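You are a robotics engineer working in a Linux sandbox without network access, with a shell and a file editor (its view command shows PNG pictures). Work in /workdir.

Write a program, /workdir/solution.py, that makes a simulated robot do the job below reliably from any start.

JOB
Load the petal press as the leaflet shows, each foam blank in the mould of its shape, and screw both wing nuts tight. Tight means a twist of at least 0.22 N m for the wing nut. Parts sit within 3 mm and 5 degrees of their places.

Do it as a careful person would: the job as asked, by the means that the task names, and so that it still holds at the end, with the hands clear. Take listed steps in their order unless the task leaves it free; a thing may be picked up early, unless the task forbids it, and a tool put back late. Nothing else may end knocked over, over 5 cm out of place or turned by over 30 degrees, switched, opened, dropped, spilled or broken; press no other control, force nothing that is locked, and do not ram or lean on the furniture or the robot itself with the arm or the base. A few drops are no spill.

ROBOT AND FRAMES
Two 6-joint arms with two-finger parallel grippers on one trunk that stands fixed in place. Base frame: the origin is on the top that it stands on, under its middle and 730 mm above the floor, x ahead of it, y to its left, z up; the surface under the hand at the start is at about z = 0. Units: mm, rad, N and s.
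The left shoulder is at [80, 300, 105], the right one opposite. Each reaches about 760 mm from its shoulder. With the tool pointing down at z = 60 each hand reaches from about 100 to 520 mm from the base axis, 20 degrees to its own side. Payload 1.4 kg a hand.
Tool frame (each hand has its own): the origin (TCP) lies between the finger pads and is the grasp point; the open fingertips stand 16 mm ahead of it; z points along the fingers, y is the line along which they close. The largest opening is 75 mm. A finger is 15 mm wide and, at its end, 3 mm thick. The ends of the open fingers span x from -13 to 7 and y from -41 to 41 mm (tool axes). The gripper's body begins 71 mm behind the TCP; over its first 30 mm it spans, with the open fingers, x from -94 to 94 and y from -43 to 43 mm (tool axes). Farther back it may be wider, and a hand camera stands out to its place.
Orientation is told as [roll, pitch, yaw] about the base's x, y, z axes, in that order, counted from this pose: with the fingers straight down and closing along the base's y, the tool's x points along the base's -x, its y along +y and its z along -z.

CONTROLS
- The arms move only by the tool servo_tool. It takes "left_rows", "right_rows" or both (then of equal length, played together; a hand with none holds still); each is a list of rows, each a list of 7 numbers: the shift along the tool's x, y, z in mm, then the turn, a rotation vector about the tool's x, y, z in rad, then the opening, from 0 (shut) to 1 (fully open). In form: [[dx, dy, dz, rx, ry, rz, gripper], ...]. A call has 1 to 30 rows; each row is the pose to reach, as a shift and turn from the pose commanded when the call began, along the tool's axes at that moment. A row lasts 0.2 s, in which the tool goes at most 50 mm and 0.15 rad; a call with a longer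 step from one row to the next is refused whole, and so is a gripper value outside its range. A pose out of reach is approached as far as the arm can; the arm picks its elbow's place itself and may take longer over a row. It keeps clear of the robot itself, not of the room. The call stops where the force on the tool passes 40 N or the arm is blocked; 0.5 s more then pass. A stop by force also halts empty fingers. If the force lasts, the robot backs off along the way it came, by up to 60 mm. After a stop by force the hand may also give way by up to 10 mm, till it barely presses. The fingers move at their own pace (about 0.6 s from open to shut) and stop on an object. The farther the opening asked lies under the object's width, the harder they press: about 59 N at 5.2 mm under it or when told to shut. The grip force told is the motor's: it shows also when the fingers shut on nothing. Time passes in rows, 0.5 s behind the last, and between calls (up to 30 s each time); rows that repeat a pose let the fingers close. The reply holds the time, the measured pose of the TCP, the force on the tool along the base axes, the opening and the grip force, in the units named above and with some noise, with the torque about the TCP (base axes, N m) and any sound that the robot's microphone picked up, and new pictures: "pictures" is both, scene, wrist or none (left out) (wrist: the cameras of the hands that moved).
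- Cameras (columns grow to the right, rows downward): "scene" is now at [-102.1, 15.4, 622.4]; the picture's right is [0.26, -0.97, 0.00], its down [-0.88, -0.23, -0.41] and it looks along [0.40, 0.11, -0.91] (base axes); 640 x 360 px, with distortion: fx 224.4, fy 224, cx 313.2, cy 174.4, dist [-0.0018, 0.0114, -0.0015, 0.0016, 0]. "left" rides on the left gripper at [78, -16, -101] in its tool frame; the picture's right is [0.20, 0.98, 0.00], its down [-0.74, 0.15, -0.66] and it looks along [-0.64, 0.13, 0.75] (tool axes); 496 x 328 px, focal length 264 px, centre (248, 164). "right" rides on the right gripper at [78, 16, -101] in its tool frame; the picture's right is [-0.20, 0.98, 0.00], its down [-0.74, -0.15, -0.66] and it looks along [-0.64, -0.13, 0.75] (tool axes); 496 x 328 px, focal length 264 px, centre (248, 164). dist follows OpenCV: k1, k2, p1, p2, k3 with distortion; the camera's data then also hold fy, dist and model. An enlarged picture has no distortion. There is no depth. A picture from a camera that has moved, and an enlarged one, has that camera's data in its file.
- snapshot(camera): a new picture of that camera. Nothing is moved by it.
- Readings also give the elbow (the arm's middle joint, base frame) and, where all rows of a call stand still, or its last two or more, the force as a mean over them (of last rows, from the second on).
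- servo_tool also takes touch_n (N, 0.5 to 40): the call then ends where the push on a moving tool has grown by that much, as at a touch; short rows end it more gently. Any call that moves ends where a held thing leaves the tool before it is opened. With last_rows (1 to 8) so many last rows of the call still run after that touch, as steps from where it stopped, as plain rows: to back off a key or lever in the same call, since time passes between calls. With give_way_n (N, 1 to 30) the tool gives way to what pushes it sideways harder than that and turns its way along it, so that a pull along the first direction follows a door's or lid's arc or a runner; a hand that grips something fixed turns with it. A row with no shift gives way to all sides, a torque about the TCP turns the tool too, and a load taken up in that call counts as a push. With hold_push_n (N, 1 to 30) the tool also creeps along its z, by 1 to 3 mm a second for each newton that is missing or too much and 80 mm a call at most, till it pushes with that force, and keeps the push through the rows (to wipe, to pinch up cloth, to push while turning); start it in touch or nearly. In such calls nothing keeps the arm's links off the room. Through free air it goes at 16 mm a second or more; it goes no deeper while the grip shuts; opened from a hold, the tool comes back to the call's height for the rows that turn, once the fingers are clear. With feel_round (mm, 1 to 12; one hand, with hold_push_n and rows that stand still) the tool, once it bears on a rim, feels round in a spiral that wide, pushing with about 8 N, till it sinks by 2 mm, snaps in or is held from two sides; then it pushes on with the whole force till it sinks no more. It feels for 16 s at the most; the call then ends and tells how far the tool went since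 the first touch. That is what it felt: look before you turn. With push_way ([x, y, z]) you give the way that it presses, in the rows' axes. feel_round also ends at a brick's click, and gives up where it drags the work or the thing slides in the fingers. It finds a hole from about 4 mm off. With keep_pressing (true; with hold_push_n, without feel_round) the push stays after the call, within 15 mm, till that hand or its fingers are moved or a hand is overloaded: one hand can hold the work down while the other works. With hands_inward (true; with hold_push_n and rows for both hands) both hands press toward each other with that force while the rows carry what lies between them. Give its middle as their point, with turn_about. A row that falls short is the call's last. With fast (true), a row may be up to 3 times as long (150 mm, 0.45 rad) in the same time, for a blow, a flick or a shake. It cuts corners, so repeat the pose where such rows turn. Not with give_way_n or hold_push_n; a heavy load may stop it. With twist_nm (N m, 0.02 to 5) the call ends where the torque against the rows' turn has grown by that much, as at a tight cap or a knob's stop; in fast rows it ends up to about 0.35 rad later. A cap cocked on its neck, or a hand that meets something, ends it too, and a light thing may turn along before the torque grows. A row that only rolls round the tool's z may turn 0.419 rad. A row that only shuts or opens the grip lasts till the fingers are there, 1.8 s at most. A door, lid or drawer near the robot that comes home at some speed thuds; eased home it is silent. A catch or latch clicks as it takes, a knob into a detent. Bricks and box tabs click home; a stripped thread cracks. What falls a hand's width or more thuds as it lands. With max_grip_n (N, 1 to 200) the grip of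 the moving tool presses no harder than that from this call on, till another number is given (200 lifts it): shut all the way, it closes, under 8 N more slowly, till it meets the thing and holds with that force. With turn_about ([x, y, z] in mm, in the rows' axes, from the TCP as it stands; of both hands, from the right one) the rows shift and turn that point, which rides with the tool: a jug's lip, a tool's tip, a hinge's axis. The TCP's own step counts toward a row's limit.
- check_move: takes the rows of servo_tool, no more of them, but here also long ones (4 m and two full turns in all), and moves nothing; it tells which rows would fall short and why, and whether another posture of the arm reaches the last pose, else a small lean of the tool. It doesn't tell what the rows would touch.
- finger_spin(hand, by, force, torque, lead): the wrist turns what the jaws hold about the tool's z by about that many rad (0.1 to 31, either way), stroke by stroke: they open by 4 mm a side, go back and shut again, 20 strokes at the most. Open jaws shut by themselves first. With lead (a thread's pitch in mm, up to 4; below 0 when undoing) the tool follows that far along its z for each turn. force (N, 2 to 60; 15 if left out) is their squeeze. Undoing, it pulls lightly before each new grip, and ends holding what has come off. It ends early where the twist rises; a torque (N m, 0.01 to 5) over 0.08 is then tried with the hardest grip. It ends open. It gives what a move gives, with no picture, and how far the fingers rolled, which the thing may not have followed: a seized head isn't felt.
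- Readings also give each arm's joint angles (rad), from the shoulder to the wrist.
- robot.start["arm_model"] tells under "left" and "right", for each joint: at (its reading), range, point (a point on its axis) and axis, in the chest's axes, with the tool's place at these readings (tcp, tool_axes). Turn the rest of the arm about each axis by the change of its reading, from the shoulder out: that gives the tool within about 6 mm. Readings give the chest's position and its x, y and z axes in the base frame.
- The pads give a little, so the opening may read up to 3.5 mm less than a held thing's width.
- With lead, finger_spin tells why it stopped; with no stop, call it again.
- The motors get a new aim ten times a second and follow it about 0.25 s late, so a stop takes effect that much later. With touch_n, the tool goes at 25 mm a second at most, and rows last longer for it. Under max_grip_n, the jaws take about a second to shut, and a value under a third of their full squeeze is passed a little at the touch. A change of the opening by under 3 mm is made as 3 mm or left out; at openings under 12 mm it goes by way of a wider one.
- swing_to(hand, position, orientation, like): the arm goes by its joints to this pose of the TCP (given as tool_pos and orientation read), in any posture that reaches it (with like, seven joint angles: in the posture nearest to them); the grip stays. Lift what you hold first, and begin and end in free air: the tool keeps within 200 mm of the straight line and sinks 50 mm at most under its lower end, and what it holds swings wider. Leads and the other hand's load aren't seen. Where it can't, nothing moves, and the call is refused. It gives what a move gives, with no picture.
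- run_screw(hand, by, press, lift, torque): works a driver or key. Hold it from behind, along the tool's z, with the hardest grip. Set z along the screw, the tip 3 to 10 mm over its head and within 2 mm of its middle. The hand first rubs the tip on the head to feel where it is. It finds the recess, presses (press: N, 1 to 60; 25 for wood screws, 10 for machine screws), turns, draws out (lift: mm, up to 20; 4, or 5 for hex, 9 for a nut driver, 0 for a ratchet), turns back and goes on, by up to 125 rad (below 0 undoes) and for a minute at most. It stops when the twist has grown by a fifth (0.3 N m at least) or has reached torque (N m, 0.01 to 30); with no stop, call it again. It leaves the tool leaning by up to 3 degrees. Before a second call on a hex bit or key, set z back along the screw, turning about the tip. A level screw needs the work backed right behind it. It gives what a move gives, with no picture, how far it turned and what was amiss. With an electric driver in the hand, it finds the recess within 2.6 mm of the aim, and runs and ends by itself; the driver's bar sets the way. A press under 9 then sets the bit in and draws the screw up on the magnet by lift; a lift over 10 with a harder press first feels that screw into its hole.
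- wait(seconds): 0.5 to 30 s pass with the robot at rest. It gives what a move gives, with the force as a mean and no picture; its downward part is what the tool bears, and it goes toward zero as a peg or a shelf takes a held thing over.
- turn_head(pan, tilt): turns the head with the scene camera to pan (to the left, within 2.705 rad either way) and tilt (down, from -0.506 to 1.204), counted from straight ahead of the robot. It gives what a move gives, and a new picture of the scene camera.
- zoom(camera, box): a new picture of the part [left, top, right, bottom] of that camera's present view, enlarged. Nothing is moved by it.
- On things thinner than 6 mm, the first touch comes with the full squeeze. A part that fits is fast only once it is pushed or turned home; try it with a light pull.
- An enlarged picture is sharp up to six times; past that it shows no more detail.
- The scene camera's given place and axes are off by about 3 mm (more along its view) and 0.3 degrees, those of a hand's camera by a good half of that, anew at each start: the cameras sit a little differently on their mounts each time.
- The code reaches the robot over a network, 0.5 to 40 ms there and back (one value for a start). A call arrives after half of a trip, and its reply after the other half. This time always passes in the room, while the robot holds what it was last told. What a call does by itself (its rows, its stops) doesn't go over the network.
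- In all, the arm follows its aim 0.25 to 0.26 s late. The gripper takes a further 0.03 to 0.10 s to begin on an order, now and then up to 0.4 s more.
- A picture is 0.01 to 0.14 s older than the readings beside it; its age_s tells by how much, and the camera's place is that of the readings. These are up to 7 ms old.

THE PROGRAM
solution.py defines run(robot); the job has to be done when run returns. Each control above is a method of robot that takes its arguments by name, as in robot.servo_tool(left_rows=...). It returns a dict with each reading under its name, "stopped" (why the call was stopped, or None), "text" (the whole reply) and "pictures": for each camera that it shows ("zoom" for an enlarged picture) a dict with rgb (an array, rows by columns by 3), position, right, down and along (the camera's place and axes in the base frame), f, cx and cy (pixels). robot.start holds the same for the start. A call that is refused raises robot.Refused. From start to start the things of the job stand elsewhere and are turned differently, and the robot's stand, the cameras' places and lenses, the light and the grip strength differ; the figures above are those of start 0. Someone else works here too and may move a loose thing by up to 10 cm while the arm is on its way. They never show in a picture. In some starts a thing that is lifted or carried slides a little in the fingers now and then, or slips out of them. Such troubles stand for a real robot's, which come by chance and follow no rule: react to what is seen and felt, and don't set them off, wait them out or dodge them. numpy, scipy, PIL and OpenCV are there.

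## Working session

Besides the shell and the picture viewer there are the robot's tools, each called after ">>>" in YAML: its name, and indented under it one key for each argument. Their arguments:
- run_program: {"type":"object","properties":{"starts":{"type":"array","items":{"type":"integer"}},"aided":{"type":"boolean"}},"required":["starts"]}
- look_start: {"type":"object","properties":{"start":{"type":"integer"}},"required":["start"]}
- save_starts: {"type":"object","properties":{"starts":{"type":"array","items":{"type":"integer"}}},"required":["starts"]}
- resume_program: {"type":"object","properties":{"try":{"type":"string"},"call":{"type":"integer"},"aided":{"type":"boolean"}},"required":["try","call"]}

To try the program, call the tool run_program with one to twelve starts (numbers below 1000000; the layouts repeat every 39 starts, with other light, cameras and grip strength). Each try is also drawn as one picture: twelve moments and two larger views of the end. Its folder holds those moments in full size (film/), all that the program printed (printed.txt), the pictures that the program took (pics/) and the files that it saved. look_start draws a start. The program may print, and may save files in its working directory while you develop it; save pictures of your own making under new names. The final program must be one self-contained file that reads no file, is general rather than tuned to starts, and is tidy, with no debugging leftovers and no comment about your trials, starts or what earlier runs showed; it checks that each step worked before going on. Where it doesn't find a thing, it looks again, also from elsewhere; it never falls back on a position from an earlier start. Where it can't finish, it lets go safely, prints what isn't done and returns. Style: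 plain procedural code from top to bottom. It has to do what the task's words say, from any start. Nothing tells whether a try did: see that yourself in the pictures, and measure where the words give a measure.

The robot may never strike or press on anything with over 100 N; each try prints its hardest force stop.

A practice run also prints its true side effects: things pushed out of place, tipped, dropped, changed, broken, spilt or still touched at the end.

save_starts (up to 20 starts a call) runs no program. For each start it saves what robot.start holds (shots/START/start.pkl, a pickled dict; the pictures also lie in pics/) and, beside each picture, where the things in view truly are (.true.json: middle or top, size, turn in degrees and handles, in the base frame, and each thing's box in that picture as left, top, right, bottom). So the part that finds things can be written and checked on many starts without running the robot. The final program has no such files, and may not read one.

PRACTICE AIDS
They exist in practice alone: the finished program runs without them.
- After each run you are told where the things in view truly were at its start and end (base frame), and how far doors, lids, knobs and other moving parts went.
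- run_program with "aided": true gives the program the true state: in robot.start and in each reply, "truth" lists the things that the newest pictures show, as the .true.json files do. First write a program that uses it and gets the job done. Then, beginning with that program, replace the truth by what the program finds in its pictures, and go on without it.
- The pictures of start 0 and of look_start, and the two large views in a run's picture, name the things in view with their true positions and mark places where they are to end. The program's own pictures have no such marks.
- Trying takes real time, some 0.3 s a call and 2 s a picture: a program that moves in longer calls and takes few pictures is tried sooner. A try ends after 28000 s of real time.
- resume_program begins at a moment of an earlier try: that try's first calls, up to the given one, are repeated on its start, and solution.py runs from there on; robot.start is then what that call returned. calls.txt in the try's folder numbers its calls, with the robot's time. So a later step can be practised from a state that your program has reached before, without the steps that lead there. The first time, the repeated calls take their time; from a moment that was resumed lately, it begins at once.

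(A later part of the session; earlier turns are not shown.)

```bash
cd /workdir && for s in 20 59 60 61 62 63 64 65 66 67 68 69; do echo "== $s"; grep -h '@' runs/061_start$s/log.txt | cut -c1-170; done | head -230
```

```text
== 20
@ held leaf 1 fast [ 3.13 -0.43 19.08  0.03 -0.69 -0.04] 29.3 in hand [  4.56  -0.02 -12.73   0.43 -15.01  -0.44]
@ released leaf True [ 0.95  0.65 10.51  0.02 -0.64  0.49] ([363.0, 216.0, 26.0], 163.0, 4) 48.3
@ check leaf False ([363.0, 216.0, 26.0], 164.0, 4) 26.000000000000004
@ check leaf True ([365.0, 213.0, 24.0], 162.0, 0) 26.0
@ held lily 1 fast [-3.17  0.04 15.46  0.04 -0.59  0.3 ] 34.2 in hand [  2.33  -0.06 -13.27  -0.37  -7.66  -0.24]
@ released lily True [-1.9   0.65 10.98  0.46  1.9   0.46] ([367.0, 213.0, 38.0], 164.0, 3) 53.2
@ check lily False ([367.0, 213.0, 38.0], 164.0, 3) 38.00000000000001
@ check lily True ([366.0, 215.0, 36.0], 166.0, 0) 38.0
@ held tulip 1 fast [ 0.21  0.33 18.57  0.38 -0.33 -4.15] 35.7 in hand [ -0.55   0.01 -11.92  -0.17  -0.18  -1.35]
@ released tulip True [ 0.69 -0.1  10.11  1.1  -0.39 -4.67] ([365.0, 215.0, 48.0], 158.0, 0) 55.9
@ check tulip True ([365.0, 215.0, 48.0], 158.0, 0) 50.0
== 59
@ held leaf 1 fast [ 0.36  2.58 18.34  0.16 -0.31  0.19] 29.1 in hand [  3.71  -0.13 -13.51  -0.82 -15.13  -0.94]
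@ released leaf True [ 0.78  1.32 10.11  0.93  0.54 -0.12] ([365.0, 213.0, 24.0], 164.0, 0) 48.2
@ check leaf True ([365.0, 213.0, 24.0], 164.0, 0) 25.999999999999993
@ held lily 1 slow [ 0.39 -1.73 19.2  -0.95 -0.1  -0.28] 34.2 in hand [  1.68  -0.   -11.79   0.03  -7.27  -0.15]
@ released lily True [-0.08 -0.96 10.01  0.7  -0.96 -0.68] ([365.0, 215.0, 36.0], 163.0, 0) 53.2
@ check lily True ([365.0, 215.0, 36.0], 163.0, 0) 38.0
@ held tulip 1 fast [ 0.18 -0.23 17.52  0.99 -0.46 -3.49] 35.8 in hand [ -0.82  -0.05 -11.32  -0.04   0.52  -0.1 ]
@ released tulip True [ 0.93  0.37 10.29  0.42 -0.62 -2.73] ([365.0, 215.0, 48.0], 160.0, 0) 56.0
@ check tulip True ([365.0, 215.0, 48.0], 160.0, 0) 50.0
== 60
@ held leaf 1 fast [ 0.08 -0.13 16.02 -0.52 -0.15  3.38] 28.3 in hand [  3.6   -0.   -12.86  -0.03 -15.38  -0.45]
@ released leaf True [ 0.08 -1.13 12.3  -0.51  2.1   3.97] ([417.0, 201.0, 26.0], -154.0, 6) 48.3
@ check leaf False ([418.0, 199.0, 26.0], -155.0, 4) 26.0
@ check leaf True ([414.0, 200.0, 24.0], -156.0, 0) 26.0
@ held lily 1 fast [ 2.49 -0.29 18.98 -0.12  0.03 -0.32] 33.9 in hand [  2.29  -0.05 -12.05   0.54  -7.02   0.69]
@ released lily True [ 2.24 -0.27 10.12 -0.24 -1.18  0.23] ([415.0, 198.0, 38.0], -159.0, 4) 53.2
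@ check lily False ([415.0, 198.0, 38.0], -159.0, 4) 38.0
@ check lily True ([416.0, 197.0, 36.0], -160.0, 0) 38.0
@ held tulip 1 slow [-0.02  2.89 16.35  0.44 -0.91 -0.1 ] 35.3 in hand [ -0.31  -0.06 -12.22  -0.08   0.52  -0.4 ]
@ released tulip True [ 0.68  1.05 10.03  0.39 -0.47  0.44] ([417.0, 199.0, 48.0], -158.0, 0) 56.3
@ check tulip True ([417.0, 199.0, 48.0], -158.0, 0) 50.0
== 61
@ held leaf 1 slow [-0.28 -0.12 16.68 -0.14 -0.24 -3.66] 28.4 in hand [  3.87  -0.07 -13.53  -0.3  -14.51  -0.51]
@ released leaf True [ 0.87 -0.55 10.5   0.83  0.38 -2.37] ([251.0, 221.0, 24.0], -165.0, 0) 48.4
@ check leaf True ([251.0, 221.0, 24.0], -165.0, 0) 26.000000000000004
@ held lily 1 slow [-0.36  2.79 15.36 -0.41 -0.09 -0.04] 34.4 in hand [  2.4   -0.16 -14.99  -0.14  -6.57  -0.04]
@ released lily True [ 1.    1.71  9.65  0.91 -0.21  0.34] ([251.0, 219.0, 36.0], -163.0, 0) 52.8
@ check lily True ([251.0, 219.0, 36.0], -163.0, 0) 37.99999999999999
@ held tulip 1 fast [ 0.27  1.96 16.71 -0.05 -0.58 -0.23] 35.6 in hand [ -0.87   0.09 -12.83   0.12   0.16   0.19]
@ released tulip True [ 0.8   1.19 10.    0.65 -0.3   0.28] ([250.0, 220.0, 48.0], -163.0, 0) 55.6
@ check tulip True ([250.0, 220.0, 48.0], -163.0, 0) 50.00000000000001
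== 62
@ held leaf 1 slow [ 2.78  0.29 17.55  0.49 -0.55  0.32] 29.1 in hand [  3.67  -0.12 -14.34   0.15 -14.57  -0.49]
@ released leaf True [ 2.05  0.53 10.75 -0.89 -0.36 -1.67] ([352.0, 107.0, 26.0], -158.0, 4) 47.9
@ check leaf False ([352.0, 107.0, 26.0], -158.0, 4) 26.0
@ check leaf True ([354.0, 106.0, 24.0], -158.0, 0) 26.0
@ held lily 1 fast [ 0.22  0.43 18.58 -0.44  0.49  4.09] 34.2 in hand [  1.99  -0.06 -12.78   0.09  -7.32   0.01]
@ released lily True [ 0.04  0.33  9.95  0.57 -0.08  3.84] ([354.0, 107.0, 36.0], 27.0, 0) 53.2
@ check lily True ([354.0, 107.0, 36.0], 27.0, 0) 37.99999999999999
@ held tulip 1 fast [ 0.02  2.07 15.84 -0.29 -0.35  0.2 ] 35.0 in hand [  0.79  -0.06 -12.78   0.12  -1.1   -0.22]
@ released tulip True [ 0.71  1.86 10.15  0.09 -0.33  0.39] ([354.0, 106.0, 48.0], 24.0, 0) 56.0
@ check tulip True ([354.0, 106.0, 48.0], 24.0, 0) 50.0
== 63
@ held leaf 1 fast [-0.27 -0.51 15.78 -0.36  0.35 -3.48] 28.0 in hand [  3.93  -0.11 -14.02   0.06 -15.32  -0.49]
@ released leaf True [ 0.01  1.23 11.27 -0.29  1.82 -2.17] ([397.0, 201.0, 26.0], -144.0, 5) 48.0
@ check leaf False ([397.0, 201.0, 26.0], -143.0, 4) 26.0
@ check leaf True ([396.0, 199.0, 24.0], -139.0, 0) 26.0
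@ held lily 1 slow [-0.3  -0.15 16.62 -0.6   0.59  4.57] 34.0 in hand [  1.37  -0.19 -14.58  -0.18  -6.98  -0.28]
@ released lily True [ 0.58  0.27  9.84  0.76 -0.13  2.94] ([396.0, 200.0, 36.0], -138.0, 0) 53.0
@ check lily True ([396.0, 200.0, 36.0], -138.0, 0) 38.00000000000001
@ held tulip 1 fast [-0.01  2.69 18.28 -0.33 -0.41 -0.47] 35.2 in hand [ -0.76  -0.03 -12.08   0.09  -0.56  -0.11]
@ released tulip True [ 0.77  1.22 10.2   0.57 -0.    0.11] ([397.0, 198.0, 48.0], -141.0, 0) 56.2
@ check tulip True ([397.0, 198.0, 48.0], -141.0, 0) 50.0
== 64
@ held leaf 1 slow [ 0.24 -1.84 15.27 -0.63 -0.22  0.33] 28.6 in hand [  4.2    0.01 -15.21  -0.07 -14.87  -0.3 ]
@ released leaf True [ 1.96  0.38 11.25 -0.49  0.39  0.14] ([284.0, 231.0, 24.0], -171.0, 0) 47.6
@ check leaf True ([284.0, 231.0, 24.0], -171.0, 0) 26.000000000000007
@ held lily 1 slow [ 0.09  1.31 16.23 -0.15 -0.87 -0.59] 34.3 in hand [  2.73  -0.2  -13.75  -0.3   -7.16  -0.19]
@ released lily True [ 0.9   0.91  9.87  0.87 -0.2  -0.11] ([283.0, 229.0, 36.0], -171.0, 0) 53.3
@ check lily True ([283.0, 229.0, 36.0], -171.0, 0) 38.0
@ held tulip 1 fast [-0.24  0.07 18.44 -0.11 -0.72 -5.29] 35.6 in hand [ -0.43  -0.02 -11.71   0.22  -0.18   0.1 ]
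@ released tulip True [ 0.15 -0.09 10.34  0.72 -0.76 -4.58] ([284.0, 229.0, 48.0], -176.0, 0) 55.6
@ check tulip True ([284.0, 229.0, 48.0], -176.0, 0) 49.99999999999999
== 65
@ held leaf 1 slow [ 3.5  -0.64 17.67 -0.98 -1.75 -0.22] 28.9 in hand [  5.63  -0.19 -12.34   0.3  -15.23  -0.85]
@ released leaf True [ 3.    0.58 10.73 -1.22  0.19 -0.89] ([331.0, 205.0, 26.0], -165.0, 4) 47.9
@ check leaf False ([331.0, 205.0, 26.0], -165.0, 4) 26.000000000000004
@ check leaf True ([333.0, 204.0, 24.0], -167.0, 0) 26.0
@ held lily 1 fast [ 0.22  1.39 17.08 -0.18 -0.24  0.36] 29.9 in hand [  1.98  -0.08 -14.76  -0.43  -8.29  -2.5 ]
@ released lily True [ 0.07  0.63 10.28  1.51  0.04 -0.79] ([335.0, 205.0, 36.0], -166.0, 0) 52.9
@ check lily True ([335.0, 205.0, 36.0], -166.0, 0) 38.0
@ held tulip 1 slow [ 0.09 -2.41 17.18 -0.18 -0.96  0.66] 36.5 in hand [ -0.96  -0.14 -11.61   0.36   0.28   0.46]
@ released tulip True [ 0.52 -0.8  10.77 -0.31 -0.99 -0.85] ([334.0, 207.0, 48.0], -165.0, 0) 56.5
@ check tulip True ([334.0, 207.0, 48.0], -165.0, 0) 50.0
== 66
@ held leaf 1 slow [ 3.26 -0.26 15.62 -0.13 -0.29  0.09] 28.6 in hand [  4.07  -0.03 -13.53   0.09 -15.13  -1.3 ]
@ released leaf True [ 1.71  0.17 11.07 -0.92  0.19 -0.03] ([371.0, 202.0, 26.0], 164.0, 4) 48.3
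@ check leaf False ([371.0, 202.0, 26.0], 164.0, 4) 25.999999999999996
@ check leaf True ([371.0, 200.0, 24.0], 163.0, 0) 26.0
@ held lily 1 fast [-3.49 -0.35 19.44  0.31  0.21 -0.27] 34.0 in hand [  2.3    0.01 -12.23   0.05  -7.17   0.17]
@ released lily True [-2.53 -0.06 11.43  0.17  0.92 -0.26] ([375.0, 200.0, 38.0], 164.0, 3) 52.9
@ check lily False ([375.0, 200.0, 38.0], 164.0, 3) 37.99999999999999
@ check lily True ([374.0, 199.0, 36.0], 167.0, 0) 38.0
@ held tulip 1 fast [-0.29 -2.06 17.76 -0.01 -0.3  -0.41] 35.9 in hand [ -0.28  -0.05 -12.8    0.06  -0.39   0.17]
@ released tulip True [ 0.42 -0.94 10.3  -0.31 -0.55 -0.55] ([374.0, 202.0, 48.0], 165.0, 0) 55.9
@ check tulip True ([374.0, 202.0, 48.0], 165.0, 0) 50.0
== 67
@ held leaf 1 slow [-0.31  0.24 18.26 -0.39 -0.13 -4.25] 29.0 in hand [  4.05  -0.1  -12.63  -0.37 -16.3   -3.26]
@ released leaf True [ 0.43 -0.57 10.53  0.69  0.25 -2.11] ([270.0, 98.0, 24.0], -159.0, 0) 47.8
@ check leaf True ([270.0, 98.0, 24.0], -159.0, 0) 26.0
@ held lily 1 slow [ 3.01  0.42 15.89  0.13 -0.35 -0.08] 32.4 in hand [  1.35  -0.08 -15.36  -0.39  -6.96  -0.27]
@ released lily True [ 1.22  0.12 11.76  0.14 -1.61  0.79] ([272.0, 97.0, 38.0], -157.0, 4) 52.4
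@ check lily False ([272.0, 97.0, 38.0], -157.0, 4) 38.0
@ check lily True ([271.0, 95.0, 36.0], -155.0, 0) 38.0
@ held tulip 1 slow [-2.86 -0.15 17.92  0.29 -0.05 -0.32] 35.2 in hand [ -0.06  -0.   -11.39   0.23  -1.22  -0.02]
@ released tulip True [-1.65 -0.62 10.73  0.72 -0.19 -3.15] ([268.0, 95.0, 48.0], -160.0, 0) 56.1
@ check tulip True ([268.0, 95.0, 48.0], -160.0, 0) 50.0
== 68
@ held leaf 1 fast [-0.01  0.04 16.71 -0.52  0.01 -3.76] 28.5 in hand [  4.57   0.05 -12.96   1.   -16.29   0.28]
@ released leaf True [-1.1  -0.06 11.6   1.18  1.92 -4.23] ([285.0, 53.0, 26.0], -4.0, 4) 48.3
@ check leaf False ([285.0, 53.0, 26.0], -4.0, 4) 26.000000000000004
@ check leaf True ([285.0, 53.0, 24.0], -2.0, 0) 26.0
@ held lily 1 fast [-0.49  2.88 14.69  0.06  0.18 -0.71] 34.2 in hand [  2.69  -0.05 -14.78   0.24  -7.67   0.27]
@ released lily True [-0.33  0.73  9.81  1.1  -0.07  0.65] ([283.0, 53.0, 36.0], 0.0, 0) 53.1
@ check lily True ([283.0, 53.0, 36.0], 0.0, 0) 37.99999999999999
@ held tulip 1 slow [ 0.27 -0.04 15.03  0.09 -0.91 -3.97] 36.5 in hand [ -0.07  -0.12 -13.65  -0.26  -0.2   -0.35]
@ released tulip True [ 1.2   0.04 10.6   0.41 -0.39 -2.92] ([282.0, 53.0, 49.0], 176.0, 2) 56.2
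@ check tulip True ([282.0, 53.0, 48.0], 176.0, 0) 49.99999999999999
== 69
@ held leaf 1 fast [-2.77 -0.15 17.41  0.3  -0.55  0.34] 28.3 in hand [  4.86  -0.22 -12.65  -0.43 -15.01  -0.69]
@ released leaf True [-1.27  0.04 12.02 -0.96  2.12  0.22] ([401.0, 119.0, 26.0], 149.0, 4) 48.3
@ check leaf False ([401.0, 119.0, 26.0], 150.0, 4) 26.0
@ check leaf True ([397.0, 123.0, 24.0], 152.0, 0) 26.0
@ held lily 1 slow [ 0.35  2.29 14.59  0.01  0.15  0.3 ] 34.3 in hand [  1.81  -0.08 -15.56  -0.2   -7.3   -0.05]
@ released lily True [ 1.37  1.1  10.07  0.34 -0.09  0.36] ([397.0, 119.0, 36.0], 150.0, 0) 53.1
@ check lily True ([397.0, 119.0, 36.0], 150.0, 0) 38.00000000000001
@ held tulip 1 fast [ 0.38  2.23 17.36  0.45 -0.44  0.55] 36.8 in hand [ -0.67  -0.06 -12.26  -0.46   0.14  -0.65]
@ released tulip True [ 1.25  0.68 10.13  0.55  0.16  0.65] ([398.0, 120.0, 48.0], 150.0, 0) 55.9
@ check tulip True ([398.0, 120.0, 48.0], 150.0, 0) 49.99999999999999
```

```bash
cd /workdir && cat dev/off.py && cat dev/debug.py && ls runs/061_start20/ && cat src/5_motion.py
```

```text
exec(open('/workdir/dev/load.py').read())
import json
DBG.save=False
def load_view(path):
    j=json.load(open(path[:-4]+'.json')); rgb=cv2.imread(path)[...,::-1].copy()
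    p=dict(rgb=rgb,position=j['position'],right=j['right'],down=j['down'],along=j['along'],f=j['f'],cx=j['cx'],cy=j['cy'])
    return as_view('left' if 'left' in path else 'right' if 'right' in path else 'scene',p)
def finger_block(view,opening):
    return [(finger_shape(opening),inv(MOUNT[view.camera])),(HAND_BODY,inv(MOUNT[view.camera]))] if view.camera!='scene' else []
def locate(view,body,T,blockers,sig=(12,12,12,4,4,4)):
    Z=inv(view.given)@T
    for s in (1,0.3,0.1):
        f=fit(view,body,Z,np.diag((spread(*sig)*s)**2),blockers); Z=nudge(Z,f.d)
    return Z,f.quality
def rectify(view,Z,z,k=5):
    P=np.stack(np.meshgrid(np.arange(-55,55,1/k),np.arange(30,-30,-1/k),[z]),-1)[:,:,0]
    return np.ascontiguousarray(sample(view.rgb,project(view,apply(Z,P))))


# ================================================================ development helpers
import pickle, time
np.set_printoptions(precision=2, suppress=True, linewidth=200)
DBG = SimpleNamespace(n=0, save=True, truth={})


def fmt(d):
    return np.r_[d[:3], d[3:] / DEG]


def debug_fit(view, name, body, Z, found, chi):
    DBG.n += 1
    ok = hasattr(found, "d")
    print(f"   fit#{DBG.n} {view.camera} {name}: " + (f"q={found.quality:.2f} n={found.count} chi={chi:.1f} d={fmt(found.d)}" if ok else "not in view"))
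    if not DBG.save:
        return
    im = cv2.resize(view.rgb, None, fx=2, fy=2, interpolation=cv2.INTER_CUBIC)
    bl = blockers_for(view, name)
    for T, col in ((Z, (255, 0, 255)),) + (((nudge(Z, found.d), (0, 255, 0)),) if ok else ()):
        E, _ = visible_edges(view, body, T, bl)
        for u, v in project(view, apply(T, E[:, :3])) * 2:
            im[int(v) - 1:int(v) + 1, int(u) - 1:int(u) + 1] = col
    cv2.imwrite(f"fit{DBG.n:03d}_{name.replace(' ', '_')}.jpg", im[..., ::-1], [1, 85])


def dev_start(robot):
    S.robot, S.reply = robot, robot.start
    start_arms()
    start_filter()
    S.lenses = {c: as_view(c, robot.start["pictures"][c]) for c in robot.start["pictures"]}


def truth_things(robot, noise=1.0):
    """Things from the practice truth, as a survey would give them."""
    rng = np.random.default_rng(0)
    seen = {}
    for t in DBG.all_truth:
        seen[(t["name"], tuple(t["centre"]))] = t
    L = list(seen.values())
    def of(n, key): return sorted([t for t in L if t["name"] == n], key=key)
    named = {"base": of("press base", lambda t: 0)[0], "bar": of("clamp bar", lambda t: 0)[0]}
    for n in BLANKS:
        if of(n + " blank", lambda t: 0): named[n] = of(n + " blank", lambda t: 0)[0]
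    named.update(zip(("teal mould", "blue mould", "orange mould"), of("petal mould", lambda t: t["centre"][0])))
    named.update(zip(("teal cover", "orange cover", "blue cover"), of("mould cover", lambda t: t["centre"][0])))
    named.update(zip(("washer 1", "washer 2"), of("washer", lambda t: -t["centre"][1])))
    named.update(zip(("nut 1", "nut 2"), of("wing nut", lambda t: -t["centre"][1])))
    DBG.named = named
    for n, t in named.items():
        T = pose(t["centre"], (0, 0, t["yaw"] * DEG))
        sig = spread(2, 2, 2, 4, 4, 2)
        if n.startswith("nut"):
            T = T @ turn(x=np.pi / 2) @ shift(z=-11) @ turn(z=np.pi / 2); sig = spread(2, 2, 2, 5, 3, 12)
        else:
            T = T @ shift(z=-t["size"][2] / 2)
        if n == "base": sig = spread(2, 2, 0.2, 0.05, 0.05, 1)
        set_thing(n, T, sig)


def gather_truth(reply):
    DBG.all_truth = getattr(DBG, "all_truth", []) + list(reply.get("truth") or [])


def show_truth(reply, *words):
    for t in reply.get("truth") or []:
        if any(w in t["name"] for w in words):
            print("   TRUTH", {k: v for k, v in t.items() if k not in ("box", "size")})


def show_state(hand):
    sd = np.sqrt(np.diag(S.P))
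    for key in (hand + " zeros", hand + " sag"):
        print("  ", key, S.x[S.slot[key]] / DEG, "+-", sd[S.slot[key]] / DEG)
    print("   foot", S.x[S.slot[hand + " foot"]], "+-", sd[S.slot[hand + " foot"]])
    for key in (hand + " mount", "scene"):
        print("  ", key, fmt(S.x[S.slot[key]]), "+-", fmt(sd[S.slot[key]]))


def show_thing(name):
    T = thing_pose(name); sd = np.sqrt(np.diag(S.P))[S.slot[name]]
    print("   THING", name, T[:3, 3], "yaw", round(heading(T) / DEG, 1), "z-axis", T[:3, 2], "+-", fmt(sd))


import builtins
LOG = open("log.txt", "w") if __name__ != "offline" else None


def print(*a):
    if LOG is None:
        return builtins.print(*a)
    builtins.print(*a, file=LOG, flush=True)
    if a and isinstance(a[0], str) and a[0].startswith(("!", "Giving", "Not done", "The ")):
        builtins.print(*a)


def show_rel(a, b):
    D = inv(thing_pose(b)) @ thing_pose(a)
    if D[0, 0] < 0: D = D @ turn(z=np.pi)
    print(f"   REL {a} on {b}", fmt(between(pose(), D)))


def dev_setup(robot, hands=("left",)):
    dev_start(robot)
    gather_truth(robot.start)
    for hand in HANDS:
        travel(hand, PARKED)
    r = take_reply(robot.turn_head(pan=0.15, tilt=1.05))
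    gather_truth(r)
    S.lenses["scene"] = as_view("scene", r["pictures"]["scene"])
    truth_things(robot)
    for n in S.things:
        observe(zoom("scene", apply(thing_pose(n), SHAPES[n].points)), n)


def checkpoint(tag):
    state = {k: v for k, v in vars(S).items() if k not in ("robot",)}
    def plain(v):
        if isinstance(v, SimpleNamespace): return v
        return v
    state["reply"] = {k: v for k, v in S.reply.items() if k != "pictures"}
    pickle.dump((state, vars(DBG)), open(f"{tag}.pkl", "wb"))
    print("CHECKPOINT", tag, "time", S.reply["time_s"])


def restore(robot, path):
    state, dbg = pickle.load(open(path, "rb"))
    vars(S).update(state); vars(DBG).update(dbg); S.robot = robot


def forces(hand="left"):
    r = S.reply
    return f"t={r['time_s']:.0f} F={np.array(r[hand + '_contact_force'])} M={np.array(r[hand + '_wrist_torque'])} w={r[hand + '_width']} g={r[hand + '_gripper_force']}"
blue_mould.pkl
calls.txt
check_leaf_1.pkl
check_lily_1.pkl
check_tulip_1.pkl
film
film.png
fit001_base.jpg
fit002_bar.jpg
fit003_blue_mould.jpg
fit004_blue_cover.jpg
fit005_leaf.jpg
fit006_orange_mould.jpg
fit007_orange_cover.jpg
fit008_lily.jpg
fit009_teal_mould.jpg
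fit010_teal_cover.jpg
fit011_tulip.jpg
fit012_washer_1.jpg
fit013_nut_1.jpg
fit014_washer_2.jpg
fit015_nut_2.jpg
fit016_fingers.jpg
fit017_base.jpg
fit018_fingers.jpg
fit019_base.jpg
fit020_base.jpg
fit021_base.jpg
fit022_fingers.jpg
fit023_base.jpg
fit024_fingers.jpg
fit025_base.jpg
fit026_base.jpg
fit027_base.jpg
fit028_blue_mould.jpg
fit029_blue_mould.jpg
fit030_blue_mould.jpg
fit031_blue_mould.jpg
fit032_blue_mould.jpg
fit033_base.jpg
fit034_blue_mould.jpg
fit035_base.jpg
fit036_blue_mould.jpg
fit037_base.jpg
fit038_blue_mould.jpg
fit039_base.jpg
fit040_blue_mould.jpg
fit041_base.jpg
fit042_blue_mould.jpg
fit043_base.jpg
fit044_base.jpg
fit045_blue_mould.jpg
fit046_leaf.jpg
fit047_leaf.jpg
fit048_leaf.jpg
fit049_leaf.jpg
fit050_leaf.jpg
fit051_base.jpg
fit052_leaf.jpg
fit053_base.jpg
fit054_blue_mould.jpg
fit055_leaf.jpg
fit056_base.jpg
fit057_blue_mould.jpg
fit058_blue_mould.jpg
fit059_leaf.jpg
fit060_base.jpg
fit061_blue_mould.jpg
fit062_base.jpg
fit063_blue_mould.jpg
fit064_base.jpg
fit065_blue_mould.jpg
fit066_base.jpg
fit067_blue_mould.jpg
fit068_leaf.jpg
fit069_leaf.jpg
fit070_leaf.jpg
fit071_base.jpg
fit072_blue_mould.jpg
fit073_base.jpg
fit074_blue_mould.jpg
fit075_base.jpg
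fit076_blue_mould.jpg
fit077_base.jpg
fit078_blue_mould.jpg
fit079_orange_mould.jpg
fit080_orange_mould.jpg
fit081_orange_mould.jpg
fit082_orange_mould.jpg
fit083_orange_mould.jpg
fit084_base.jpg
fit085_orange_mould.jpg
fit086_base.jpg
fit087_orange_mould.jpg
fit088_base.jpg
fit089_orange_mould.jpg
fit090_base.jpg
fit091_orange_mould.jpg
fit092_base.jpg
fit093_orange_mould.jpg
fit094_base.jpg
fit095_base.jpg
fit096_orange_mould.jpg
fit097_lily.jpg
fit098_lily.jpg
fit099_lily.jpg
fit100_lily.jpg
fit101_lily.jpg
fit102_base.jpg
fit103_lily.jpg
fit104_base.jpg
fit105_orange_mould.jpg
fit106_lily.jpg
fit107_base.jpg
fit108_orange_mould.jpg
fit109_lily.jpg
fit110_base.jpg
fit111_orange_mould.jpg
fit112_lily.jpg
fit113_base.jpg
fit114_orange_mould.jpg
fit115_lily.jpg
fit116_base.jpg
fit117_orange_mould.jpg
fit118_orange_mould.jpg
fit119_lily.jpg
fit120_base.jpg
fit121_orange_mould.jpg
fit122_base.jpg
fit123_orange_mould.jpg
fit124_base.jpg
fit125_orange_mould.jpg
fit126_base.jpg
fit127_orange_mould.jpg
fit128_lily.jpg
fit129_lily.jpg
fit130_lily.jpg
fit131_base.jpg
fit132_orange_mould.jpg
fit133_base.jpg
fit134_orange_mould.jpg
fit135_base.jpg
fit136_orange_mould.jpg
fit137_base.jpg
fit138_orange_mould.jpg
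fit139_teal_mould.jpg
fit140_teal_mould.jpg
fit141_teal_mould.jpg
fit142_teal_mould.jpg
fit143_teal_mould.jpg
fit144_base.jpg
fit145_teal_mould.jpg
fit146_base.jpg
fit147_teal_mould.jpg
fit148_base.jpg
fit149_teal_mould.jpg
fit150_base.jpg
fit151_teal_mould.jpg
fit152_base.jpg
fit153_teal_mould.jpg
fit154_base.jpg
fit155_base.jpg
fit156_teal_mould.jpg
fit157_tulip.jpg
fit158_tulip.jpg
fit159_tulip.jpg
fit160_tulip.jpg
fit161_tulip.jpg
fit162_base.jpg
fit163_tulip.jpg
fit164_base.jpg
fit165_teal_mould.jpg
fit166_tulip.jpg
fit167_base.jpg
fit168_teal_mould.jpg
fit169_tulip.jpg
fit170_base.jpg
fit171_teal_mould.jpg
fit172_teal_mould.jpg
fit173_tulip.jpg
fit174_base.jpg
fit175_teal_mould.jpg
fit176_base.jpg
fit177_teal_mould.jpg
fit178_base.jpg
fit179_teal_mould.jpg
fit180_base.jpg
fit181_teal_mould.jpg
leaf.pkl
lily.pkl
log.txt
orange_mould.pkl
pics
printed.txt
solution.py
teal_mould.pkl
tulip.pkl
# ---------------------------------------------------------------- moving the arms

FRICTION = np.array([0.42, 1.15, 1.15, 0.92, 0.62, 0.6]) * DEG  # how far each joint trails its aim, to begin with
JOINT_SCATTER = np.array([0.18, 0.3, 0.3, 0.12, 0.08, 0.1]) * DEG  # how far a small step of each may miss
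ROW_MM, ROW_RAD = 47.0, 0.14


def start_arms():
    S.arms, S.pedestals, S.mishaps = {}, {}, []
    S.fixtures = [(MAST, pose())] + [(PILLAR, pose(foot)) for foot in ARM_FOOT.values()]
    for hand in HANDS:
        T = read_pose(S.robot.start, hand)
        S.arms[hand] = SimpleNamespace(q=backward(hand, T), aim=backward(hand, T), grip=1.0, opening=FULL_OPENING,
                                       lag={-1: -FRICTION, 1: FRICTION.copy()}, boost=np.full(6, 0.25 * DEG),
                                       slack=np.zeros(6), holding=0.0)


def take_reply(reply):
    S.reply = reply
    for hand in HANDS:
        note_joints(hand, backward(hand, read_pose(reply, hand)))
        S.arms[hand].opening = float(np.clip(reply[hand + "_width"], 0, FULL_OPENING))
    return reply


def check_load(hand, stopped):
    """A thing that has left the fingers is forgotten, to be looked for anew."""
    name = carried(hand)
    if name and (S.arms[hand].opening < 0.6 * S.arms[hand].holding or "left the" in (stopped or "")):
        print("! slip", name, tool_pose(hand)[:3, 3])  #D
        del S.things[name]
        set_grip(hand, open_width(name), 3, max_grip_n=200)
        raise Slip(f"the {name} has slipped out of the fingers")


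def rows_needed(hand, a, b, speed=1.0):
    poses = [forward(hand, a + (b - a) * s) for s in np.linspace(0, 1, 5)]
    steps = np.array([between(A, B) for A, B in zip(poses, poses[1:])])
    return max(1, int(np.ceil(4 * max(norm(steps[:, :3]).max() / ROW_MM, norm(steps[:, 3:]).max() / ROW_RAD) / speed)))


def joint_line(hand, a, b, speed=1.0):
    count = rows_needed(hand, a, b, speed)
    return [a + (b - a) * (k + 1) / count for k in range(count)]


def regain_aim(hand):
    """The robot's aim isn't read and is lost at a stop; aiming at the present pose makes it known."""
    S.arms[hand].aim = S.arms[hand].q
    try:
        take_reply(S.robot.swing_to(hand=hand, position=[float(v) for v in S.reply[hand + "_tool_pos"]],
                                    orientation=[float(v) for v in S.reply[hand + "_orientation"]]))
    except S.robot.Refused:
        pass


def send(hand, aims, **options):
    """Plays these joint aims, one to a row where the steps allow it. False if the call was stopped."""
    arm, aims = S.arms[hand], list(np.clip(aims, JOINT_LOW + 0.002, JOINT_HIGH - 0.002))
    while aims:
        rows = [row for a, b in zip([arm.aim] + aims, aims) for row in joint_line(hand, a, b)]
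        rows, aims, origin = rows[:20], rows[20:], forward(hand, arm.aim)
        steps = [[*between(origin, forward(hand, row)).tolist(), arm.grip] for row in rows]
        reply = take_reply(S.robot.servo_tool(**{hand + "_rows": steps}, **options))
        arm.aim = rows[-1]
        if "out of reach" in reply["text"]:
            print("   SHORT", reply["text"].split("\n")[0][:200], arm.q / DEG)  #D
            S.mishaps.append((hand, tool_at(hand, arm.aim)))
        if reply["stopped"] or "out of reach" in reply["text"]:
            print("   STOPPED", reply["stopped"])  #D
            regain_aim(hand)
        check_load(hand, reply["stopped"])
        if "left the" in (reply["stopped"] or ""):  # with nothing held, something has only brushed past the fingers
            aims = rows[min(norm(np.array(rows) - arm.q).argmin() + 1, len(rows) - 1):] + aims
        elif reply["stopped"]:
            return False
    return True


def drive(hand, path, hold=2, learn=True, **options):
    """Takes the joints along a path of readings. Each aim leads by what friction will hold the joint back."""
    arm = S.arms[hand]
    q, way, run_up, aims = arm.q, np.zeros(6), np.zeros(6), []
    for goal in path:
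        change = np.where(np.abs(goal - q) > 0.06 * DEG, goal - q, 0)
        run_up = np.where(change * way < 0, 0, run_up) + np.abs(change)
        way, q = np.where(change != 0, np.sign(change), way), q + change
        aims.append(q + np.select([way < 0, way > 0], [arm.lag[-1], arm.lag[1]], (arm.lag[-1] + arm.lag[1]) / 2))
    if not send(hand, aims + aims[-1:] * hold, **options):
        return False
    if learn and hold >= 2:
        free = (aims[-1] > JOINT_LOW) & (aims[-1] < JOINT_HIGH) & (run_up > 0.5 * DEG)
        miss = np.clip(q - arm.q, -0.6 * DEG, 0.6 * DEG) * free
        for side in (-1, 1):
            lag = arm.lag[side] + miss * np.where(way == side, 0.7, -0.2)
            arm.lag[side] = np.clip(lag, side * FRICTION - 0.9 * DEG, side * FRICTION + 0.9 * DEG)
    return True


def set_grip(hand, opening, rows=2, **options):
    S.arms[hand].grip = float(np.clip(opening / FULL_OPENING, 0, 1))
    return send(hand, [S.arms[hand].aim] * rows, **options)


def pulse(hand, change):
    """Shifts joints by fractions of a degree: a short push beyond their friction, then an aim at rest."""
    arm = S.arms[hand]
    start, way = arm.q, np.sign(change)
    middle = start + (arm.lag[-1] + arm.lag[1]) / 2
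    push = np.abs(change) / 0.6 + (arm.lag[1] - arm.lag[-1]) / 2 + arm.boost
    done = send(hand, [middle + way * push] + [middle + change] * 2)
    arm.boost = np.clip(arm.boost + 0.6 * way * (start + change - arm.q), -0.3 * DEG, 1.2 * DEG)
    return done


def align(hand, goal, point, tolerance, tries=14):
    """Brings the tool to its goal within a tolerance at a point that it carries, along the base's axes.
    Each try moves only the joints that promise the least error. Gives what is left, in tolerances."""
    arm = S.arms[hand]

    def error(q):
        T = tool_at(hand, q)
        turned = Rotation.from_matrix(T[:3, :3] @ goal[:3, :3].T).as_rotvec()
        return np.r_[apply(T, point) - apply(goal, point), turned] / tolerance

    for attempt in range(tries):
        e = error(arm.q)
        if norm(e) < 1:
            break
        if attempt == 7:
            regain_aim(hand)
        J = np.transpose([(error(arm.q + 1e-5 * d) - e) / 1e-5 for d in np.eye(6)])
        options = []
        for chosen in list(product((0, 1), repeat=6))[1:]:
            change = -np.linalg.lstsq(J * chosen, e, rcond=None)[0] * chosen
            scatter = np.minimum(JOINT_SCATTER + 0.2 * np.abs(change), 0.35 * DEG) * chosen
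            beyond = np.maximum(1.5 * DEG - joint_room(arm.q + change), 0) / DEG
            options.append((norm(e + J @ change) ** 2 + 0.5 * (norm(J.T) ** 2) @ scatter ** 2 + 20 * beyond, change))
        change = min(options, key=lambda option: option[0])[1]
        if norm(e + J @ change) > max(norm(e) - 0.07, 0.5) and joint_room(arm.q) > DEG:
            break
        before = arm.q  #D
        if not (pulse(hand, change) if np.abs(change).max() < 0.7 * DEG else drive(hand, [arm.q + change])):
            break
        print("     try", fmt(e * tolerance), change / DEG, (arm.q - before) / DEG)  #D
    print("   align", attempt, fmt(error(arm.q) * tolerance))  #D
    return norm(error(arm.q))


def straight(hand, goal, step=12.0, **options):
    """Moves the tool along a straight line, step mm to a row."""
    start = tool_pose(hand)
    d = between(start, goal)
    count = max(1, int(np.ceil(max(norm(d[:3]) / step, norm(d[3:]) / 0.1))))
    path = [joints_for(hand, nudge(start, d * (k + 1) / count)) for k in range(count)]
    return drive(hand, [np.clip(q, JOINT_LOW, JOINT_HIGH) for q in path], **options)


def sink(hand, depth):
    """Lowers the tool by the shoulder alone, so that the other joints keep their places."""
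    q = S.arms[hand].q
    rate = (forward(hand, q + (0, 1e-4, 0, 0, 0, 0)) - forward(hand, q))[2, 3] / 1e-4
    return drive(hand, [q - np.array([0, depth / rate, 0, 0, 0, 0]) * k / 3 for k in (1, 2, 3)], learn=False)


def sinking_drift(hand, point, depth):
    """How far a point of the tool moves sideways while the shoulder lowers it."""
    here, there = (apply(forward(hand, S.arms[hand].q + (0, d, 0, 0, 0, 0)), point) for d in (0, 1e-4))
    return (there - here) * (1, 1, 0) * depth / (here - there)[2]


# ---------------------------------------------------------------- keeping clear

PARKED = np.array([0, -0.65, 1.5, 0.1, 0, 0])  # leaning back, out of the head camera's view
MAST_FOOT = shape([prism(oval(58, 58, corners=8), 0, 25, 15)])
MAST = shape([prism(oval(42, 42, corners=8), 0, 600, 30), prism(oval(60, 60, corners=8), 0, 60, 15)])
WRIST = shape([prism(oval(42, 42, corners=8), -42, 42, 30)])
PILLAR = shape([prism(oval(66, 66, corners=12), 0, 200, 20), box((-39, 37), (-103, 103), (0, 74), 15)])
LEAFLET = shape([solid([(x, y, z) for x, z in ((15, 0), (280, 0), (280, 275), (210, 275)) for y in (-225, 225)], 15)])


def placed(body, T):
    points = apply(T, body.corners)
    return SimpleNamespace(body=body, T=T, low=points.min(axis=0), high=points.max(axis=0))


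def limbs(hand, q, opening):
    """A hand and its arm at these joint readings: their shapes, each with its pose."""
    return [(hand_shape(hand, round(opening)), tool_at(hand, q)), (arm_shape(hand, q), pose())]


def obstacles(hand=None, ignored=None):
    """What there is to keep clear of. For a hand, that takes in the other one if it is holding something out."""
    found = [(SHAPES[name], thing_pose(name)) for name, thing in S.things.items()
             if name != ignored and thing.holder not in HANDS]
    found += [pedestal for name, pedestal in S.pedestals.items() if name != ignored]
    other = other_hand(hand)
    if hand and carried(other):
        found += limbs(other, S.arms[other].q, S.arms[other].opening)
        found += [(SHAPES[name], thing_pose(name)) for name in {carried(other)} - {ignored}]
    return [placed(*item) for item in found + S.fixtures]


def room(body, T, world):
    """The distance of a shape from the nearest obstacle, 30 mm at the most."""
    it = placed(body, T)
    near = [each for each in world if np.maximum(each.low - it.high, it.low - each.high).max() < 30]
    return min([30.0] + [gap(body, T, each.body, each.T) for each in near])


def carried(hand):
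    return next((name for name, thing in S.things.items() if thing.holder == hand), None)


def clearance(hand, q, world):
    """The distance of the hand, its wrist and its load from the obstacles and the table."""
    T, name = tool_at(hand, q), carried(hand)
    bodies = [(hand_shape(hand, round(S.arms[hand].opening)), T)]
    bodies += [(SHAPES[name], T @ held_pose(name))] if name else []
    bodies += [(WRIST, pose(point)) for point in arm_points(hand, q)[2:]]
    return min(min(room(body, B, world), apply(B, body.corners)[:, 2].min() - 6) for body, B in bodies)


def leaning_joints(hand, T, most=90):
    """The joints for a tool pose, with the tool leaning outward as far as is needed to reach it."""
    outward = np.arctan2(*(T[:3, 3] - ARM_FOOT[hand])[1::-1])
    for lean in np.arange(0, most + 1, 4) * DEG:
        leaning = pose(T[:3, 3], lean * np.array([np.sin(outward), -np.cos(outward), 0]))
        q = joints_for(hand, leaning @ frame((0, 0, 0), *T[:3, :3].T))
        if joint_room(q) > 2 * DEG:
            return q
    return None


def park(hand):
    if np.abs(S.arms[hand].q - PARKED).max() > 0.1:
        travel(hand, PARKED, hold=1)


def waypoints(hand, q, world):
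    """Postures by which to leave or reach this one: above it, behind it and at random round it."""
    T, random = tool_at(hand, q), np.random.default_rng(0)
    poses = [shift(z=rise) @ T for rise in (25, 60, 110, 170, 230, 300)] + [T @ shift(z=-back) for back in (40, 90)]
    poses += [pose(step) @ T @ turn(*lean)
              for step, lean in zip(random.normal((0, 0, 90), 55, (14, 3)), random.normal(0, 0.2, (14, 3)))]
    found = [leaning_joints(hand, each) for each in poses if each[2, 3] < 420]
    return [each for each in found if each is not None and clearance(hand, each, world) > 4]


def route(hand, goal):
    """The rows of the shortest way to these joint readings that keeps clear of everything, or as clear as can be."""
    world, stops = obstacles(hand), [S.arms[hand].q, goal]
    ends = [(forward(hand, q)[:3, 3], clearance(hand, q, world)) for q in stops]

    def check(a, b):
        """The least clearance on a leg, and its price for what it lacks; near the ends less is asked."""
        line, k, least, lack = joint_line(hand, a, b, 0.1), 0, 30, 0
        while k < len(line) and lack < 100:
            have, place = clearance(hand, line[k], world), forward(hand, line[k])[:3, 3]
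            wanted = min(28, *(clear + 0.2 * norm(place - end) for end, clear in ends)) - 3
            least, lack = min(least, have), max(lack, wanted - have + 10 * max(min(wanted, 5) - have, 0))
            k += max(1, int(have / 6))
        return least, 0.2 * lack

    checked = dict.fromkeys([(0, 1), (1, 0)], check(*stops))
    if checked[0, 1][1] > 0:
        stops += waypoints(hand, stops[0], world) + waypoints(hand, goal, world) + [HOME - (0, 0.4, 0, 0.5, 0, 0)]
    cost = 0.2 + norm((np.array(stops)[:, None] - stops) * (1.5, 1.5, 1.5, 1, 1, 0.7))
    cost[0, 1] = cost[1, 0] = cost[0, 1] + checked[0, 1][1]
    while True:
        following, legs = dijkstra(cost, indices=1, return_predecessors=True)[1], []
        while not legs or legs[-1][1] != 1:
            here = legs[-1][1] if legs else 0
            legs.append((here, following[here]))
        fresh = [leg for leg in legs if leg not in checked]
        if not fresh:
            break
        for a, b in fresh:
            checked[a, b] = checked[b, a] = check(stops[a], stops[b])
            cost[a, b] = cost[b, a] = cost[a, b] + checked[a, b][1]
        if len(checked) > 1000:
            cost += [[0 if (a, b) in checked else 1000 for a in range(len(cost))] for b in range(len(cost))]
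    print(f"   travel {hand} legs={len(legs)} checks={len(checked) // 2} margin={-max(checked[leg][1] for leg in legs) / 0.2:.0f} least {min(checked[leg][0] for leg in legs):.0f} ends {ends[0][1]:.0f} {ends[1][1]:.0f}")  #D
    speeds = np.interp([checked[leg][0] for leg in legs], (8, 24), (0.35, 0.9))
    return [q for (a, b), speed in zip(legs, speeds) for q in joint_line(hand, stops[a], stops[b], speed) + [stops[b]]]


def travel(hand, goal, hold=2):
    if goal is not PARKED and not carried(other_hand(hand)):
        park(other_hand(hand))
    regain_aim(hand)
    if not drive(hand, route(hand, goal)[:-1], hold):
        raise Setback(f"the {hand} arm was stopped on its way")
```

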